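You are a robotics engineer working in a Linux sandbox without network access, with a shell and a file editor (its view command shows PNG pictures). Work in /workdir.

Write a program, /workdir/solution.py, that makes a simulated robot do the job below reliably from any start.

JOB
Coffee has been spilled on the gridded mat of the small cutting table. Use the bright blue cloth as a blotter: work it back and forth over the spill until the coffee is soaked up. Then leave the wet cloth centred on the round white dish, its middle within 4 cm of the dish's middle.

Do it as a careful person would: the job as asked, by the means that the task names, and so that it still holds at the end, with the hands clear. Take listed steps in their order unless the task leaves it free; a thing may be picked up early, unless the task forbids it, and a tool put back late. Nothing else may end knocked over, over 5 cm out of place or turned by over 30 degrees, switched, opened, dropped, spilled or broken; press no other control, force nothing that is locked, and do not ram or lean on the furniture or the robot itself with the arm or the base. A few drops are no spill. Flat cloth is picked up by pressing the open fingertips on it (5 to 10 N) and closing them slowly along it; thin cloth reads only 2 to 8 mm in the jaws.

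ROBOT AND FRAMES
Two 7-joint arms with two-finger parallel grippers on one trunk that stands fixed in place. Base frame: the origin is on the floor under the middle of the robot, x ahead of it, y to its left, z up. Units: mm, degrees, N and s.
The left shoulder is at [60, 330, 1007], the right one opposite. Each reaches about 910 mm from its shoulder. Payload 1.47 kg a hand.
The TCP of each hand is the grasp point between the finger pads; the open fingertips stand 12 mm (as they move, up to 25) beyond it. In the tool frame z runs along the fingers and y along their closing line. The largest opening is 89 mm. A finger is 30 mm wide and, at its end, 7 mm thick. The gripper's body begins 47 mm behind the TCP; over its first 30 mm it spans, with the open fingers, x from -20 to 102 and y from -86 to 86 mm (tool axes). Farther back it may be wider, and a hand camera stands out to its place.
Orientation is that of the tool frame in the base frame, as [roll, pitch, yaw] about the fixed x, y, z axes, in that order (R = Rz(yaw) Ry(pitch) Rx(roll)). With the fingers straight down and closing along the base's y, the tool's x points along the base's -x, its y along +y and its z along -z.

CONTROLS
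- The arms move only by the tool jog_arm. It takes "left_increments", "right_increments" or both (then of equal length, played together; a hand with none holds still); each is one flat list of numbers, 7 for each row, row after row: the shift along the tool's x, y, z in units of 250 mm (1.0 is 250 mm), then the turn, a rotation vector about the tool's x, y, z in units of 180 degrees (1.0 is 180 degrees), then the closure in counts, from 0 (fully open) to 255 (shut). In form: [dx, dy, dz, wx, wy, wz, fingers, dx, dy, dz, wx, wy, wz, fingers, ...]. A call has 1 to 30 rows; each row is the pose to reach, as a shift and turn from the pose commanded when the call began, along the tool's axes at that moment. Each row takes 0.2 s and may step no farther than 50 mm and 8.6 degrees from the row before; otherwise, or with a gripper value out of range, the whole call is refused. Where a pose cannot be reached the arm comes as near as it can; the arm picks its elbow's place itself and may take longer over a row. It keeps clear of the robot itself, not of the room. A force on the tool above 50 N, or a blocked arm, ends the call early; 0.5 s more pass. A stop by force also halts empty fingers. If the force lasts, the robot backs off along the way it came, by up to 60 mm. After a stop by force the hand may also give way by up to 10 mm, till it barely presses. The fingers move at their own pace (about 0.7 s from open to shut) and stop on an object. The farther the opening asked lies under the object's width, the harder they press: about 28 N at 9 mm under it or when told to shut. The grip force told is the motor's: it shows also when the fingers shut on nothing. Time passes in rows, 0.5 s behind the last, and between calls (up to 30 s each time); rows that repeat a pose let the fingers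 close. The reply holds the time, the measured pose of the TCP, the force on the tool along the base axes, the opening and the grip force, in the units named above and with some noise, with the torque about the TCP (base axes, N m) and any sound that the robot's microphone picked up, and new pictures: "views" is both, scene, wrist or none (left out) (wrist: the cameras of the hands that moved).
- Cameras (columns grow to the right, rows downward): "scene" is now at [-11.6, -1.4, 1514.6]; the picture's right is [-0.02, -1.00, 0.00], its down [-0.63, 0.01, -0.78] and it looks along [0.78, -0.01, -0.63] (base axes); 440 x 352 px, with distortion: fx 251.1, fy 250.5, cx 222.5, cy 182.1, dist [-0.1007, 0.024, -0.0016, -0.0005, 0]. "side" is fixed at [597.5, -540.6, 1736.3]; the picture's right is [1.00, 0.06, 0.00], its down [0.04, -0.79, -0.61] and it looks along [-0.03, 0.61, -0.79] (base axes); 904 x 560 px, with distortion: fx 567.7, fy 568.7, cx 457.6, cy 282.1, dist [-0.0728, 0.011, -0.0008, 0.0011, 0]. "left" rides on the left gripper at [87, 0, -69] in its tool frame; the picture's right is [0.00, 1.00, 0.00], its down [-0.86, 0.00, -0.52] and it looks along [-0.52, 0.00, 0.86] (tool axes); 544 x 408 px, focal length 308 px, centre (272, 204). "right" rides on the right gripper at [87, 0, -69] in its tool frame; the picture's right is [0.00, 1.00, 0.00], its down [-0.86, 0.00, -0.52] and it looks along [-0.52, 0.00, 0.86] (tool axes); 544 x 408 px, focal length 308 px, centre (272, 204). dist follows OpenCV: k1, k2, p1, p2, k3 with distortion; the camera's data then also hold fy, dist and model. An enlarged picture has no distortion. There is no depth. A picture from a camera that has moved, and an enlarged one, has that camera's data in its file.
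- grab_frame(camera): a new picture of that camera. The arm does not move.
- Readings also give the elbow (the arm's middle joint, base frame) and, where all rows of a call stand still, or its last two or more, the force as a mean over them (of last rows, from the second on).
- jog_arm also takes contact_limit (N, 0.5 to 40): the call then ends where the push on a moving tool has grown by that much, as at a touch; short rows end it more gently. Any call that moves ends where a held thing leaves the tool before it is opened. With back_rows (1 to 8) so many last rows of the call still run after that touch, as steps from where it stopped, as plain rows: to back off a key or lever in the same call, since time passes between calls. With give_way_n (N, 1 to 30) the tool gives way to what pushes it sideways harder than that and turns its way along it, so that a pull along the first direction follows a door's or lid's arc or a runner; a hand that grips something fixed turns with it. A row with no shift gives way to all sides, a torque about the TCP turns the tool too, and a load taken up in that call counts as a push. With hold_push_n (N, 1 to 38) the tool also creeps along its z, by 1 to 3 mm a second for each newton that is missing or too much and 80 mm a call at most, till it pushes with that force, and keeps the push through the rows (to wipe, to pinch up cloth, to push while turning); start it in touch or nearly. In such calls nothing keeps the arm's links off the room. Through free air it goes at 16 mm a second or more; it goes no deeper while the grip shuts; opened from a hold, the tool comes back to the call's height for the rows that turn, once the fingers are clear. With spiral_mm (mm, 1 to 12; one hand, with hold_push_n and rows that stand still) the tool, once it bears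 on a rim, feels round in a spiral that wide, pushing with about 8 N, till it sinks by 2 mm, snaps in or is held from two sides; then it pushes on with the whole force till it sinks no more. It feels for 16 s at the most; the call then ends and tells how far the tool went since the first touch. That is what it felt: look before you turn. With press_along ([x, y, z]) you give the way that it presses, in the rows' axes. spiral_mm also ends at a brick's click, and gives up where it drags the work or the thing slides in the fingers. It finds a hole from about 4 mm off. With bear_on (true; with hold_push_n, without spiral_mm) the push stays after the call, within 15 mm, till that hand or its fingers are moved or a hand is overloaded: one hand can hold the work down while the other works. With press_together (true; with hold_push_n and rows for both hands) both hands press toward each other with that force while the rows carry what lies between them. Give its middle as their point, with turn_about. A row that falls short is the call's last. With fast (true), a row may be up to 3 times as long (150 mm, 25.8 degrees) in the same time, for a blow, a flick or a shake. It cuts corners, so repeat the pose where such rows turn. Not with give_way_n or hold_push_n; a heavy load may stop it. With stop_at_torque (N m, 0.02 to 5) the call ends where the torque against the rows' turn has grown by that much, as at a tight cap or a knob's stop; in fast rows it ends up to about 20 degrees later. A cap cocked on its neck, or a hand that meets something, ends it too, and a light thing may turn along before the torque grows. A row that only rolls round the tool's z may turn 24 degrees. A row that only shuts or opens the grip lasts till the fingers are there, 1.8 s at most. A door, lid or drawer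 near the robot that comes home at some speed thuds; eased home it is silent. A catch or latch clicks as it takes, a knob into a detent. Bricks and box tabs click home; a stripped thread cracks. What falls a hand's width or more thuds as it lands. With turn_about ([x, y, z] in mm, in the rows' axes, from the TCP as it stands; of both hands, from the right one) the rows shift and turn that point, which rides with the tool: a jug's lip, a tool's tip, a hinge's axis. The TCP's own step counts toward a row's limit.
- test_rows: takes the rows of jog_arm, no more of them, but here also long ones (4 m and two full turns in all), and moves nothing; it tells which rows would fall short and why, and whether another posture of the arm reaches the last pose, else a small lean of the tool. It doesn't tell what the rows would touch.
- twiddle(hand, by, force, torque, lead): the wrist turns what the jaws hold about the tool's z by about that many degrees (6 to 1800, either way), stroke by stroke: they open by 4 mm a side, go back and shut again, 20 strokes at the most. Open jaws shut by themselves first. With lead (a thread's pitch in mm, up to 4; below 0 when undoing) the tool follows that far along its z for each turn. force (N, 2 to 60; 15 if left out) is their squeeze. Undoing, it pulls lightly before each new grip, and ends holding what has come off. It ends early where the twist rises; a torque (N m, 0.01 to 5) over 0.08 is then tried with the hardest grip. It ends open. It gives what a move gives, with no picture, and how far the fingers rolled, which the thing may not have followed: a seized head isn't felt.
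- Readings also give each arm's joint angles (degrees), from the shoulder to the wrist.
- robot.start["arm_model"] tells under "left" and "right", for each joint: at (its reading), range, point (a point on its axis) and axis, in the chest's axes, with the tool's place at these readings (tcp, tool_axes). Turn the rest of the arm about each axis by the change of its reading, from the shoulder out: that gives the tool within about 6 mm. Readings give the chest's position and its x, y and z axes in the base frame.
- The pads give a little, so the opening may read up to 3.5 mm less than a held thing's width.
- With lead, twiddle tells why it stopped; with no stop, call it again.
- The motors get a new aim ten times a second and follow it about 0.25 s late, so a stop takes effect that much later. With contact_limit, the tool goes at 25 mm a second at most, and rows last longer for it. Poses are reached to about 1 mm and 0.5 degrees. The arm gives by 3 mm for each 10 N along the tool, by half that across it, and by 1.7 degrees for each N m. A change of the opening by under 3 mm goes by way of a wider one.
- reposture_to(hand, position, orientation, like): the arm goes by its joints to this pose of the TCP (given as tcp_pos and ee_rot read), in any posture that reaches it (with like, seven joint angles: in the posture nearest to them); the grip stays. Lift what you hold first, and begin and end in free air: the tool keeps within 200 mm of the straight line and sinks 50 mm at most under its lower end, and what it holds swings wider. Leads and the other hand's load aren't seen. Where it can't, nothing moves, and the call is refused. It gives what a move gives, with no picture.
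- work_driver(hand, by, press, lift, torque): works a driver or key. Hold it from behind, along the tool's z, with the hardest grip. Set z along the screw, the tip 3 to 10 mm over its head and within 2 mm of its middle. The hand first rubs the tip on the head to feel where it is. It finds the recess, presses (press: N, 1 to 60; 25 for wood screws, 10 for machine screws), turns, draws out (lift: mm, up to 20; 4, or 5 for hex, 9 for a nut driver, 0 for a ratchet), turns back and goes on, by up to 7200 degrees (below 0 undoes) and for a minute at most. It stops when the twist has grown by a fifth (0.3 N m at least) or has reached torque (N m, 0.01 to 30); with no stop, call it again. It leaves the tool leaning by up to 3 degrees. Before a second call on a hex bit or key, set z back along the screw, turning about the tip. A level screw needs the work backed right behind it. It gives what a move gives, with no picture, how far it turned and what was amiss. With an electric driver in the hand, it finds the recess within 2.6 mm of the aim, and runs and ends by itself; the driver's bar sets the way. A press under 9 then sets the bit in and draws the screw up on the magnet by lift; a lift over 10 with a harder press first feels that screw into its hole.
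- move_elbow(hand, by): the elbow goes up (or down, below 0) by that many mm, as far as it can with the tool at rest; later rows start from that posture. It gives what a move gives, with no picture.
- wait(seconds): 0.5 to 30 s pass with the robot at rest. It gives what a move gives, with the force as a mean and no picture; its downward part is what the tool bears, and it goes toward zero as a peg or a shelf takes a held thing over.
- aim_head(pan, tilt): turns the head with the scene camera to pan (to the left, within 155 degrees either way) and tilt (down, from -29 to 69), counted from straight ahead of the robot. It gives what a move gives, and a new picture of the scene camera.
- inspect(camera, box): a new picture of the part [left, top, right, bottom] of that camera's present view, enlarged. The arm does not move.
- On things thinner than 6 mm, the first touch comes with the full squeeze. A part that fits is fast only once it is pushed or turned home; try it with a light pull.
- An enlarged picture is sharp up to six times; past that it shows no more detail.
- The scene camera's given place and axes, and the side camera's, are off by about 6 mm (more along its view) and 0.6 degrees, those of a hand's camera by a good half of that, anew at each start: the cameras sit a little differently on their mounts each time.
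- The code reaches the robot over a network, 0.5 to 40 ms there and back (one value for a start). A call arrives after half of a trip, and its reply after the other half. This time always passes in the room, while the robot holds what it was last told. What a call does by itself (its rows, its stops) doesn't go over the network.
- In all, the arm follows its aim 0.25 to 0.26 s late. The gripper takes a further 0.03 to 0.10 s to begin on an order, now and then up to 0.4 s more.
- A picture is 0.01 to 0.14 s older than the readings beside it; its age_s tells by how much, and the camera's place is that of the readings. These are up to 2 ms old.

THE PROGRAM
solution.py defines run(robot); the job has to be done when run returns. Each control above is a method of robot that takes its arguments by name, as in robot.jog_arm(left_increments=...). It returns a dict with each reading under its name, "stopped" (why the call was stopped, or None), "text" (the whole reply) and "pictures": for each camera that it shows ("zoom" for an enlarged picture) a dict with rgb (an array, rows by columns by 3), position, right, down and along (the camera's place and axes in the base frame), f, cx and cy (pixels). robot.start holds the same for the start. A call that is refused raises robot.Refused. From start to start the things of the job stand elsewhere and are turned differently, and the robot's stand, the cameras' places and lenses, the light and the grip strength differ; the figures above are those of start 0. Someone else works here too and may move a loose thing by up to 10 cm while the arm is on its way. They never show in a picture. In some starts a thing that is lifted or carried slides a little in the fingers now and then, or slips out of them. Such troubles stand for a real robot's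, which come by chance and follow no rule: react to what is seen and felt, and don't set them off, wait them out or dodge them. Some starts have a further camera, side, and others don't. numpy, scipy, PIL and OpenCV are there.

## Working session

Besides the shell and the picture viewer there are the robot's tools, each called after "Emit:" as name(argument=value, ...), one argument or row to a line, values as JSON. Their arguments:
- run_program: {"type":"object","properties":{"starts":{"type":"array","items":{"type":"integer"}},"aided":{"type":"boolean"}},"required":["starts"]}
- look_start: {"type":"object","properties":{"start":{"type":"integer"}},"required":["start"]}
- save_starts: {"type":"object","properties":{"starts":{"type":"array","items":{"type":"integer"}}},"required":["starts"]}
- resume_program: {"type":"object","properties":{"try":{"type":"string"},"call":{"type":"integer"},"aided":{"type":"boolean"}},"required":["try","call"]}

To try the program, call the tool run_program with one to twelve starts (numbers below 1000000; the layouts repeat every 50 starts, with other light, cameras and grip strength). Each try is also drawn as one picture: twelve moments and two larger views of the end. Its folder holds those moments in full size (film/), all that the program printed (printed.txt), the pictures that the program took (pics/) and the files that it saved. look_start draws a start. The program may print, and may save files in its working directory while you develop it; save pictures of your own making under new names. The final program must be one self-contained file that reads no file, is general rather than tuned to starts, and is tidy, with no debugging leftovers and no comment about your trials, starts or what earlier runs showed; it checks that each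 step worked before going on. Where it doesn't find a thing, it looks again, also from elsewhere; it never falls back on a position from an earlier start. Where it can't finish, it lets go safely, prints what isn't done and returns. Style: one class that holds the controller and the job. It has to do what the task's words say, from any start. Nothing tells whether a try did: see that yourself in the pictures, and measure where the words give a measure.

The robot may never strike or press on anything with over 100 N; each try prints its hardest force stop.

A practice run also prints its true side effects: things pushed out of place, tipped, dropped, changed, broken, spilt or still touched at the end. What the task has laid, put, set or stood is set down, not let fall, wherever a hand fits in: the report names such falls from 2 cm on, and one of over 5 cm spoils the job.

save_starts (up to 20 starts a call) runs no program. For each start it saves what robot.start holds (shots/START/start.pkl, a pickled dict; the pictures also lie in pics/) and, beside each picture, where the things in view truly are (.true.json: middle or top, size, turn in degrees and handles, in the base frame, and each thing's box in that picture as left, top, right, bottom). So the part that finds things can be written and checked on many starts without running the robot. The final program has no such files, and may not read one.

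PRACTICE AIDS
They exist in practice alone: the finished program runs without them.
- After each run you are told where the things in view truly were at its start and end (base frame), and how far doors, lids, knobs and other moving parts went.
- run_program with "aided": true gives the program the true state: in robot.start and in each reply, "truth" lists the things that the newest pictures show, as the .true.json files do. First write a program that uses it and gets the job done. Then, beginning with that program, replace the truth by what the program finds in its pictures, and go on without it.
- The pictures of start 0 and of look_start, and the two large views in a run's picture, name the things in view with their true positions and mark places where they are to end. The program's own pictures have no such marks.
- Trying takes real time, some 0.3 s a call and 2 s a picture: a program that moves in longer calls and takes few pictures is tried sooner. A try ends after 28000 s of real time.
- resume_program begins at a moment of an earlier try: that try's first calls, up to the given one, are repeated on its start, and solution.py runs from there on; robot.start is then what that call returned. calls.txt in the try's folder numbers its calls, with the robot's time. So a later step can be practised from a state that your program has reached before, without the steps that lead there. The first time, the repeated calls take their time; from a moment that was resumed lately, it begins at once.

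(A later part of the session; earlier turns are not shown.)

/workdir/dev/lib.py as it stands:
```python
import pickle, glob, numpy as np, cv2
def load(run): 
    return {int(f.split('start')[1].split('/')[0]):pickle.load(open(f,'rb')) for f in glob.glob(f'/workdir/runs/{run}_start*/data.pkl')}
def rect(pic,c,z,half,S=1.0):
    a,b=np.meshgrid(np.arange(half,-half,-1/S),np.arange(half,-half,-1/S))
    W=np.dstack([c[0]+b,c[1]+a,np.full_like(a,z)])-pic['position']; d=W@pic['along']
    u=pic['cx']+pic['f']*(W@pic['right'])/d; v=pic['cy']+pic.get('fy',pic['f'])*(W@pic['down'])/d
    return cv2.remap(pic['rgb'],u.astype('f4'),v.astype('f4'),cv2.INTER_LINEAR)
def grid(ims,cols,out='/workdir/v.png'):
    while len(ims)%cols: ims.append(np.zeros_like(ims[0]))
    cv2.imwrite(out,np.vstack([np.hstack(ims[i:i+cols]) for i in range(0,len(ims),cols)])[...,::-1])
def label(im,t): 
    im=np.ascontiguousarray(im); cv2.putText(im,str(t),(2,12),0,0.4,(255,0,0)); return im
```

Emit:
run_program(
  starts=[50,52,58,60,61,65,66,68],
  aided=true,
)

```text
start 50: the program ran to its end; ended at 111 s after 48 calls; force stops 0; side effects: none; picture: runs/009_start50/film.png
truly, at the start (base frame, mm): blue batik piece middle [875.0, 210.0, 903.0]; pin dish middle [674.0, 324.0, 919.0], turned -131.0 degrees
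truly, at the end (base frame, mm): blue batik piece middle [680.0, 326.0, 932.0]; pin dish middle [674.0, 324.0, 919.0], turned -131.0 degrees
After round 1: 63 mm2 of drops, 1854 mm2 of film.
After round 2: 0 mm2 of drops, 0 mm2 of film.
The cloth's middle lies 14 mm from the dish's.
Done: the coffee is soaked up and the cloth lies centred on the dish.

start 52: the program ran to its end; ended at 110 s after 48 calls; force stops 0; side effects: none; picture: runs/009_start52/film.png
truly, at the start (base frame, mm): blue batik piece middle [925.0, 160.0, 903.0]; pin dish middle [772.0, 306.0, 919.0], turned 17.0 degrees
truly, at the end (base frame, mm): blue batik piece middle [785.0, 308.0, 929.0]; pin dish middle [772.0, 306.0, 919.0], turned 17.0 degrees
After round 1: 72 mm2 of drops, 1723 mm2 of film.
After round 2: 0 mm2 of drops, 0 mm2 of film.
The cloth's middle lies 15 mm from the dish's.
Done: the coffee is soaked up and the cloth lies centred on the dish.

start 58: the program ran to its end; ended at 121 s after 48 calls; force stops 0; side effects: none; picture: runs/009_start58/film.png
truly, at the start (base frame, mm): blue batik piece middle [875.0, 210.0, 903.0]; pin dish middle [686.0, 360.0, 919.0], turned -34.0 degrees
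truly, at the end (base frame, mm): blue batik piece middle [679.0, 361.0, 931.0]; pin dish middle [686.0, 360.0, 919.0], turned -34.0 degrees
After round 1: 178 mm2 of drops, 2359 mm2 of film.
After round 2: 0 mm2 of drops, 0 mm2 of film.
The cloth's middle lies 8 mm from the dish's.
Done: the coffee is soaked up and the cloth lies centred on the dish.

start 60: the program ran to its end; ended at 120 s after 49 calls; force stops 0; side effects: none; picture: runs/009_start60/film.png
truly, at the start (base frame, mm): blue batik piece middle [875.0, 210.0, 903.0]; pin dish middle [576.0, 328.0, 919.0], turned -157.0 degrees
truly, at the end (base frame, mm): blue batik piece middle [565.0, 331.0, 933.0]; pin dish middle [576.0, 328.0, 919.0], turned -157.0 degrees
After round 1: 119 mm2 of drops, 1609 mm2 of film.
After round 2: 0 mm2 of drops, 0 mm2 of film.
The cloth's middle lies 11 mm from the dish's.
Done: the coffee is soaked up and the cloth lies centred on the dish.

start 61: the program ran to its end; ended at 100 s after 48 calls; force stops 0; side effects: none; picture: runs/009_start61/film.png
truly, at the start (base frame, mm): blue batik piece middle [875.0, 210.0, 903.0]; pin dish middle [672.0, 338.0, 919.0], turned 74.0 degrees
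truly, at the end (base frame, mm): blue batik piece middle [668.0, 327.0, 933.0]; pin dish middle [672.0, 338.0, 919.0], turned 74.0 degrees
After round 1: 0 mm2 of drops, 1386 mm2 of film.
After round 2: 0 mm2 of drops, 0 mm2 of film.
The cloth's middle lies 15 mm from the dish's.
Done: the coffee is soaked up and the cloth lies centred on the dish.

start 65: the program ran to its end; ended at 141 s after 59 calls; force stops 0; side effects: none; picture: runs/009_start65/film.png
truly, at the start (base frame, mm): blue batik piece middle [875.0, 210.0, 903.0]; pin dish middle [571.0, 329.0, 919.0], turned 62.0 degrees
truly, at the end (base frame, mm): blue batik piece middle [562.0, 328.0, 934.0]; pin dish middle [571.0, 329.0, 919.0], turned 62.0 degrees
After round 1: 30 mm2 of drops, 827 mm2 of film.
After round 2: 0 mm2 of drops, 78 mm2 of film.
After round 3: 0 mm2 of drops, 0 mm2 of film.
The cloth's middle lies 7 mm from the dish's.
Done: the coffee is soaked up and the cloth lies centred on the dish.

start 66: the program ran to its end; ended at 135 s after 58 calls; force stops 0; side effects: none; picture: runs/009_start66/film.png
truly, at the start (base frame, mm): blue batik piece middle [825.0, 260.0, 903.0]; pin dish middle [633.0, 349.0, 919.0], turned 59.0 degrees; small purple piece middle [695.0, -260.0, 913.0]
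truly, at the end (base frame, mm): blue batik piece middle [627.0, 349.0, 933.0]; pin dish middle [633.0, 349.0, 919.0], turned 59.0 degrees; small purple piece middle [695.0, -260.0, 913.0]
After round 1: 184 mm2 of drops, 2233 mm2 of film.
After round 2: 0 mm2 of drops, 60 mm2 of film.
After round 3: 0 mm2 of drops, 0 mm2 of film.
The cloth's middle lies 2 mm from the dish's.
Done: the coffee is soaked up and the cloth lies centred on the dish.

start 68: the program ran to its end; ended at 144 s after 59 calls; force stops 0; side effects: none; picture: runs/009_start68/film.png
truly, at the start (base frame, mm): blue batik piece middle [875.0, 260.0, 903.0]; pin dish middle [605.0, 356.0, 919.0], turned 47.0 degrees
truly, at the end (base frame, mm): blue batik piece middle [599.0, 360.0, 933.0]; pin dish middle [605.0, 356.0, 919.0], turned 47.0 degrees
After round 1: 168 mm2 of drops, 1397 mm2 of film.
After round 2: 0 mm2 of drops, 54 mm2 of film.
After round 3: 0 mm2 of drops, 0 mm2 of film.
The cloth's middle lies 5 mm from the dish's.
Done: the coffee is soaked up and the cloth lies centred on the dish.
```

```bash
cd /workdir; cut -c1-170 runs/009_start52/log.txt; cp dev/main.py dev/main_v1.py
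```

```text
1 [5] move<survey p=[420, 229, 1200] lean=0 Fz=0.3 w=89.2 gf=0.1 blue=[925, 160, 903] pin =[772, 306, 919]  
2 [10] move<survey p=[600, 232, 1219] lean=45 Fz=0.1 w=89.2 gf=0.0 blue=[925, 160, 903] pin =[772, 306, 919]  
3 [11] move<survey p=[680, 150, 1200] lean=32 Fz=-0.2 w=89.2 gf=0.1 blue=[925, 160, 903] pin =[772, 306, 919]  
4 [12] aim_head_at_spill<survey p=[680, 150, 1200] lean=32 Fz=0.7 w=89.2 gf=0.0 blue=[925, 160, 903] pin =[772, 306, 919]  
5 inspect zoom<aim_head_at_spill<survey blue=[925, 160, 903] pin =[772, 306, 919]
>>> Spill at [700. 101. 907.], dish at [773. 307. 907.].
6 [16] move<look_down<search_cloth<pick_up_cloth p=[757, 191, 1187] lean=40 Fz=-0.2 w=89.2 gf=0.0 blue=[925, 160, 903] pin =[772, 306, 919]  
7 [20] move<pick_up_cloth p=[838, 180, 1014] lean=40 Fz=0.2 w=89.2 gf=0.1 blue=[925, 160, 903] pin =[772, 306, 919]  
8 [21] move<pick_up_cloth p=[879, 171, 987] lean=40 Fz=0.5 w=89.2 gf=0.1 blue=[925, 160, 903] pin =[772, 306, 919]  
9 [23] move<pick_up_cloth p=[894, 169, 945] lean=40 Fz=-0.3 w=89.2 gf=0.0 blue=[925, 160, 903] pin =[772, 306, 919]  
10 [25] feel_down<pick_up_cloth p=[894, 168, 922] lean=40 Fz=1.0 w=89.2 gf=0.0 blue=[925, 160, 903] pin =[772, 306, 919] STOP stopped in row 8 (left hand): the force on t
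11 grab_frame hand_picture<pick_up_cloth blue=[925, 160, 903] pin =[772, 306, 919]
12 [31] press<pick_up_cloth p=[896, 168, 932] lean=41 Fz=6.8 w=2.5 gf=27.8 blue=[929, 160, 907] pin =[772, 306, 919]  
13 [34] move<rise<pick_up_cloth p=[856, 175, 1083] lean=40 Fz=1.0 w=2.5 gf=27.6 blue=[885, 172, 1029] pin =[772, 306, 919]  
14 [36] move<hover<hold_aside p=[757, 33, 1092] lean=28 Fz=-0.1 w=2.5 gf=27.2 blue=[775, 27, 1033] pin =[772, 306, 919]  
15 inspect zoom<hold_aside blue=[775, 26, 1033] pin =[772, 306, 919]
16 inspect zoom<cloth_hang blue=[775, 26, 1033] pin =[772, 306, 919]
17 [38] move<wipe p=[689, 76, 1053] lean=15 Fz=-0.6 w=2.5 gf=27.8 blue=[696, 74, 992] pin =[772, 306, 919]  
18 [40] move<wipe p=[693, 75, 947] lean=15 Fz=-0.4 w=2.5 gf=28.0 blue=[703, 60, 913] pin =[772, 306, 919]  
19 [42] feel_down<wipe p=[693, 75, 932] lean=15 Fz=0.8 w=2.5 gf=28.0 blue=[702, 61, 909] pin =[772, 306, 919] STOP stopped in row 6 (left hand): the force on the tool cha
20 [48] press<wipe p=[709, 88, 932] lean=15 Fz=3.7 w=2.5 gf=28.1 blue=[716, 72, 909] pin =[772, 306, 919]  
21 [54] press<wipe p=[749, 113, 932] lean=15 Fz=3.3 w=2.5 gf=27.5 blue=[748, 97, 909] pin =[772, 306, 919]  
22 [58] move<rise<wipe p=[720, 123, 1093] lean=15 Fz=0.2 w=2.5 gf=27.3 blue=[727, 119, 1030] pin =[772, 306, 919]  
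23 [59] move<hover<hold_aside p=[756, 31, 1090] lean=28 Fz=-0.3 w=2.5 gf=27.8 blue=[773, 22, 1030] pin =[772, 306, 919]  
24 inspect zoom<hold_aside blue=[773, 22, 1030] pin =[772, 306, 919]
25 inspect zoom<cloth_hang blue=[773, 22, 1030] pin =[772, 306, 919]
26 inspect zoom<coffee_left blue=[772, 22, 1030] pin =[772, 306, 919]
>>> After round 1: 72 mm2 of drops, 1723 mm2 of film.
27 [61] move<wipe p=[708, 108, 1055] lean=15 Fz=-0.5 w=2.5 gf=28.0 blue=[714, 103, 992] pin =[772, 306, 919]  
28 [63] move<wipe p=[708, 105, 945] lean=15 Fz=-1.2 w=2.5 gf=28.1 blue=[720, 100, 914] pin =[772, 306, 919]  
29 [65] feel_down<wipe p=[709, 104, 933] lean=15 Fz=1.3 w=2.5 gf=28.0 blue=[721, 100, 910] pin =[772, 306, 919] STOP stopped in row 6 (left hand): the force on the tool c
30 [70] press<wipe p=[726, 79, 932] lean=15 Fz=2.5 w=2.5 gf=28.1 blue=[744, 79, 910] pin =[772, 306, 919]  
31 [76] press<wipe p=[660, 81, 932] lean=15 Fz=3.6 w=2.5 gf=27.7 blue=[678, 79, 909] pin =[772, 306, 919]  
32 [82] press<wipe p=[736, 32, 932] lean=15 Fz=3.5 w=2.5 gf=28.0 blue=[745, 36, 909] pin =[772, 306, 919]  
33 [85] move<rise<wipe p=[695, 51, 1092] lean=15 Fz=0.5 w=2.5 gf=27.5 blue=[703, 49, 1031] pin =[772, 306, 919]  
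34 [86] move<hover<hold_aside p=[755, 32, 1092] lean=28 Fz=-0.8 w=2.5 gf=28.0 blue=[772, 25, 1033] pin =[772, 306, 919]  
35 inspect zoom<hold_aside blue=[772, 25, 1033] pin =[772, 306, 919]
36 inspect zoom<cloth_hang blue=[772, 24, 1033] pin =[772, 306, 919]
37 inspect zoom<coffee_left blue=[772, 24, 1033] pin =[772, 306, 919]
>>> After round 2: 0 mm2 of drops, 0 mm2 of film.
38 [88] move<hover<sight_dish<set_on_dish p=[769, 184, 1093] lean=21 Fz=-0.3 w=2.5 gf=27.5 blue=[781, 181, 1032] pin =[772, 306, 919]  
39 inspect zoom<set_on_dish blue=[781, 181, 1032] pin =[772, 306, 919]
40 [91] move<set_on_dish p=[772, 310, 1093] lean=19 Fz=-0.5 w=2.5 gf=28.0 blue=[783, 310, 1031] pin =[772, 306, 919]  
41 inspect zoom<expect_dish<set_on_dish blue=[783, 311, 1031] pin =[772, 306, 919]
42 [94] move<set_on_dish p=[774, 311, 986] lean=19 Fz=0.7 w=2.5 gf=28.2 blue=[787, 309, 941] pin =[772, 306, 919]  
43 inspect zoom<expect_dish<set_on_dish blue=[787, 309, 941] pin =[772, 306, 919]
44 [96] feel_down<set_on_dish p=[774, 310, 951] lean=19 Fz=0.9 w=2.5 gf=27.8 blue=[786, 309, 930] pin =[772, 306, 919]  
45 [104] set_opening<release<set_on_dish p=[774, 310, 951] lean=19 Fz=0.0 w=36.2 gf=0.2 blue=[786, 309, 929] pin =[772, 306, 919]  
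46 [106] move<rise<release<set_on_dish p=[774, 310, 1093] lean=19 Fz=0.7 w=36.2 gf=0.1 blue=[785, 308, 929] pin =[772, 306, 919]  
47 [108] set_opening<check_end p=[774, 310, 1093] lean=19 Fz=0.5 w=88.9 gf=0.1 blue=[785, 308, 929] pin =[772, 306, 919]  
48 [110] move<look_down<check_end p=[672, 311, 1184] lean=30 Fz=0.3 w=88.9 gf=0.1 blue=[785, 308, 929] pin =[772, 306, 919]  
>>> The cloth's middle lies 15 mm from the dish's.
>>> Done: the coffee is soaked up and the cloth lies centred on the dish.
```

Emit:
run_program(
  starts=[101,103,104,105,106,107,109,112,113,114,117,119],
)

```text
start 101: the program ran to its end; ended at 113 s after 48 calls; force stops 0; side effects: none; picture: runs/010_start101/film.png
truly, at the start (base frame, mm): blue batik piece middle [875.0, 210.0, 903.0]; pin dish middle [731.0, 289.0, 919.0], turned -126.0 degrees
truly, at the end (base frame, mm): blue batik piece middle [720.0, 289.0, 933.0]; pin dish middle [731.0, 289.0, 919.0], turned -126.0 degrees
After round 1: 54 mm2 of drops, 2519 mm2 of film.
After round 2: 0 mm2 of drops, 0 mm2 of film.
The cloth's middle lies 14 mm from the dish's.
Done: the coffee is soaked up and the cloth lies centred on the dish.

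start 103: the program ran to its end; ended at 151 s after 65 calls; force stops 0; side effects: none; picture: runs/010_start103/film.png
truly, at the start (base frame, mm): blue batik piece middle [875.0, 210.0, 903.0]; pin dish middle [662.0, 288.0, 919.0], turned -155.0 degrees
truly, at the end (base frame, mm): blue batik piece middle [658.0, 286.0, 935.0]; pin dish middle [662.0, 288.0, 919.0], turned -155.0 degrees
After round 1: 29 mm2 of drops, 2913 mm2 of film.
The cloth hangs by its edge: laying it down to take it by the middle.
After round 2: 0 mm2 of drops, 0 mm2 of film.
The cloth's middle lies 6 mm from the dish's.
Done: the coffee is soaked up and the cloth lies centred on the dish.

start 104: the program ran to its end; ended at 116 s after 48 calls; force stops 0; side effects: none; picture: runs/010_start104/film.png
truly, at the start (base frame, mm): blue batik piece middle [875.0, 160.0, 903.0]; pin dish middle [585.0, 247.0, 919.0], turned 166.0 degrees
truly, at the end (base frame, mm): blue batik piece middle [580.0, 248.0, 931.0]; pin dish middle [585.0, 247.0, 919.0], turned 166.0 degrees
After round 1: 24 mm2 of drops, 1636 mm2 of film.
After round 2: 0 mm2 of drops, 0 mm2 of film.
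The cloth's middle lies 3 mm from the dish's.
Done: the coffee is soaked up and the cloth lies centred on the dish.

start 105: the program ran to its end; ended at 115 s after 48 calls; force stops 0; side effects: none; picture: runs/010_start105/film.png
truly, at the start (base frame, mm): blue batik piece middle [825.0, 210.0, 903.0]; pin dish middle [658.0, 363.0, 919.0], turned 141.0 degrees
truly, at the end (base frame, mm): blue batik piece middle [655.0, 365.0, 933.0]; pin dish middle [658.0, 363.0, 919.0], turned 141.0 degrees
After round 1: 32 mm2 of drops, 1675 mm2 of film.
After round 2: 0 mm2 of drops, 0 mm2 of film.
The cloth's middle lies 4 mm from the dish's.
Done: the coffee is soaked up and the cloth lies centred on the dish.

start 106: the program ran to its end; ended at 110 s after 48 calls; force stops 0; side effects: none; picture: runs/010_start106/film.png
truly, at the start (base frame, mm): blue batik piece middle [825.0, 160.0, 903.0]; pin dish middle [630.0, 249.0, 919.0], turned -129.0 degrees
truly, at the end (base frame, mm): blue batik piece middle [622.0, 242.0, 933.0]; pin dish middle [630.0, 249.0, 919.0], turned -129.0 degrees
After round 1: 143 mm2 of drops, 2962 mm2 of film.
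After round 2: 0 mm2 of drops, 0 mm2 of film.
The cloth's middle lies 6 mm from the dish's.
Done: the coffee is soaked up and the cloth lies centred on the dish.

start 107: the program ran to its end; ended at 146 s after 58 calls; force stops 0; side effects: none; picture: runs/010_start107/film.png
truly, at the start (base frame, mm): blue batik piece middle [875.0, 260.0, 903.0]; pin dish middle [663.0, 359.0, 919.0], turned 147.0 degrees; small purple piece middle [745.0, -260.0, 913.0]
truly, at the end (base frame, mm): blue batik piece middle [659.0, 357.0, 932.0]; pin dish middle [663.0, 359.0, 919.0], turned 147.0 degrees; small purple piece middle [745.0, -260.0, 913.0]
After round 1: 16 mm2 of drops, 2653 mm2 of film.
After round 2: 0 mm2 of drops, 42 mm2 of film.
After round 3: 0 mm2 of drops, 0 mm2 of film.
The cloth's middle lies 5 mm from the dish's.
Done: the coffee is soaked up and the cloth lies centred on the dish.

start 109: the program ran to its end; ended at 111 s after 48 calls; force stops 0; side effects: none; picture: runs/010_start109/film.png
truly, at the start (base frame, mm): blue batik piece middle [925.0, 160.0, 903.0]; pin dish middle [758.0, 306.0, 919.0], turned 75.0 degrees
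truly, at the end (base frame, mm): blue batik piece middle [767.0, 312.0, 930.0]; pin dish middle [758.0, 306.0, 919.0], turned 75.0 degrees
After round 1: 62 mm2 of drops, 1101 mm2 of film.
After round 2: 0 mm2 of drops, 0 mm2 of film.
The cloth's middle lies 12 mm from the dish's.
Done: the coffee is soaked up and the cloth lies centred on the dish.

start 112: the program ran to its end; ended at 121 s after 48 calls; force stops 0; side effects: none; picture: runs/010_start112/film.png
truly, at the start (base frame, mm): blue batik piece middle [875.0, 210.0, 903.0]; pin dish middle [745.0, 261.0, 919.0], turned 8.0 degrees
truly, at the end (base frame, mm): blue batik piece middle [741.0, 267.0, 934.0]; pin dish middle [745.0, 261.0, 919.0], turned 8.0 degrees
After round 1: 22 mm2 of drops, 1233 mm2 of film.
After round 2: 0 mm2 of drops, 0 mm2 of film.
The cloth's middle lies 8 mm from the dish's.
Done: the coffee is soaked up and the cloth lies centred on the dish.

start 113: the program ran to its end; ended at 118 s after 48 calls; force stops 0; side effects: none; picture: runs/010_start113/film.png
truly, at the start (base frame, mm): blue batik piece middle [875.0, 210.0, 903.0]; pin dish middle [598.0, 280.0, 919.0], turned 64.0 degrees
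truly, at the end (base frame, mm): blue batik piece middle [589.0, 279.0, 933.0]; pin dish middle [598.0, 280.0, 919.0], turned 64.0 degrees
After round 1: 0 mm2 of drops, 510 mm2 of film.
After round 2: 0 mm2 of drops, 0 mm2 of film.
The cloth's middle lies 12 mm from the dish's.
Done: the coffee is soaked up and the cloth lies centred on the dish.

start 114: the program ran to its end; ended at 125 s after 47 calls; force stops 0; side effects: none; picture: runs/010_start114/film.png
truly, at the start (base frame, mm): blue batik piece middle [925.0, 260.0, 903.0]; pin dish middle [628.0, 403.0, 919.0], turned 172.0 degrees
truly, at the end (base frame, mm): blue batik piece middle [626.0, 398.0, 930.0]; pin dish middle [628.0, 403.0, 919.0], turned 172.0 degrees
After round 1: 0 mm2 of drops, 228 mm2 of film.
After round 2: 0 mm2 of drops, 0 mm2 of film.
The cloth's middle lies 8 mm from the dish's.
Done: the coffee is soaked up and the cloth lies centred on the dish.

start 117: the program ran to its end; ended at 112 s after 48 calls; force stops 0; side effects: none; picture: runs/010_start117/film.png
truly, at the start (base frame, mm): blue batik piece middle [925.0, 160.0, 903.0]; pin dish middle [634.0, 291.0, 919.0], turned -133.0 degrees
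truly, at the end (base frame, mm): blue batik piece middle [637.0, 300.0, 930.0]; pin dish middle [635.0, 292.0, 919.0], turned -133.0 degrees
After round 1: 74 mm2 of drops, 1016 mm2 of film.
After round 2: 0 mm2 of drops, 0 mm2 of film.
The cloth's middle lies 7 mm from the dish's.
Done: the coffee is soaked up and the cloth lies centred on the dish.

start 119: the program ran to its end; ended at 136 s after 59 calls; force stops 0; side effects: none; picture: runs/010_start119/film.png
truly, at the start (base frame, mm): blue batik piece middle [875.0, 160.0, 903.0]; pin dish middle [625.0, 293.0, 919.0], turned -114.0 degrees
truly, at the end (base frame, mm): blue batik piece middle [621.0, 297.0, 933.0]; pin dish middle [625.0, 293.0, 919.0], turned -114.0 degrees
After round 1: 121 mm2 of drops, 2218 mm2 of film.
After round 2: 6 mm2 of drops, 0 mm2 of film.
After round 3: 0 mm2 of drops, 0 mm2 of film.
The cloth's middle lies 7 mm from the dish's.
Done: the coffee is soaked up and the cloth lies centred on the dish.
```

```bash
cd /workdir; sed -n '20,48p' runs/010_start103/log.txt | cut -c1-130; python3 - <<'E'
import sys; sys.path.insert(0,'dev')
from lib import *
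D=load('010'); ims=[]
for e in D[103]:
    if 24<=e['n']<=42 and (e['cam']=='left' or 'hang' in e['tag']): ims.append(label(cv2.resize(e['pic']['rgb'],(256,192),interpolation=cv2.INTER_AREA),f"{e['n']} {e['tag'][:25]}"))
ims=ims[:6]
while len(ims)<6: ims.append(ims[0]*0)
for k in sorted(D):
    e=D[k][-1]; ims.append(label(cv2.resize(e['pic']['rgb'],(256,192),interpolation=cv2.INTER_AREA),f"{k} end"))
grid(ims,6)
E
```

```text
19 [50] feel_down<wipe p=[641, 124, 933] lean=15 Fz=0.7 w=6.4 gf=5.5  STOP stopped in row 6 (left hand): the force on the tool cha
20 [57] press<wipe p=[652, 138, 931] lean=15 Fz=3.5 w=6.4 gf=5.3   
21 [63] press<wipe p=[686, 168, 931] lean=15 Fz=3.4 w=6.4 gf=5.3   
22 [66] move<rise<wipe p=[686, 168, 1092] lean=15 Fz=-0.6 w=6.1 gf=5.0   
23 [68] move<hover<hold_aside p=[701, 82, 1090] lean=15 Fz=-1.1 w=6.1 gf=5.6   
24 inspect zoom<hold_aside 
25 inspect zoom<cloth_hang 
26 inspect zoom<coffee_left 
>>> After round 1: 29 mm2 of drops, 2913 mm2 of film.
27 [70] move<wipe p=[645, 169, 1052] lean=15 Fz=-0.1 w=6.1 gf=4.6   
28 [72] move<wipe p=[648, 168, 947] lean=15 Fz=-0.3 w=6.1 gf=4.7   
29 [74] feel_down<wipe p=[648, 169, 933] lean=15 Fz=1.1 w=6.1 gf=4.9  STOP stopped in row 6 (left hand): the force on the tool cha
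30 [80] press<wipe p=[658, 147, 932] lean=15 Fz=2.8 w=6.1 gf=4.7   
31 [86] press<wipe p=[588, 132, 932] lean=15 Fz=3.8 w=6.1 gf=5.3   
32 [92] press<wipe p=[696, 105, 932] lean=15 Fz=3.0 w=6.1 gf=5.0   
33 [95] move<rise<wipe p=[696, 106, 1092] lean=15 Fz=0.1 w=6.1 gf=5.2   
34 [96] move<hover<hold_aside p=[701, 83, 1092] lean=15 Fz=-0.3 w=6.1 gf=5.1   
35 inspect zoom<hold_aside 
36 inspect zoom<cloth_hang 
>>> The cloth hangs by its edge: laying it down to take it by the middle.
37 [98] move<lay_on_mat p=[700, 132, 1093] lean=15 Fz=0.3 w=6.1 gf=5.0   
38 [99] move<lay_on_mat p=[701, 129, 1031] lean=15 Fz=0.3 w=6.1 gf=5.6   
39 [102] move<lay_on_mat p=[587, 165, 940] lean=15 Fz=0.0 w=6.1 gf=4.5   
40 [105] set_opening<release<lay_on_mat p=[587, 164, 941] lean=15 Fz=0.1 w=44.3 gf=0.0   
41 [108] move<rise<release<lay_on_mat p=[587, 167, 1092] lean=15 Fz=0.0 w=44.3 gf=0.0   
42 [109] set_opening<pick_up_cloth p=[587, 167, 1091] lean=15 Fz=0.4 w=88.3 gf=0.1   
43 [110] move<look_down<search_cloth<pick_up_cloth p=[548, 175, 1182] lean=30 Fz=0.4 w=88.3 gf=0.0   
44 [114] move<pick_up_cloth p=[610, 148, 1025] lean=10 Fz=0.0 w=88.3 gf=0.1   
45 [115] move<pick_up_cloth p=[625, 145, 983] lean=10 Fz=-0.5 w=88.3 gf=0.1   
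```

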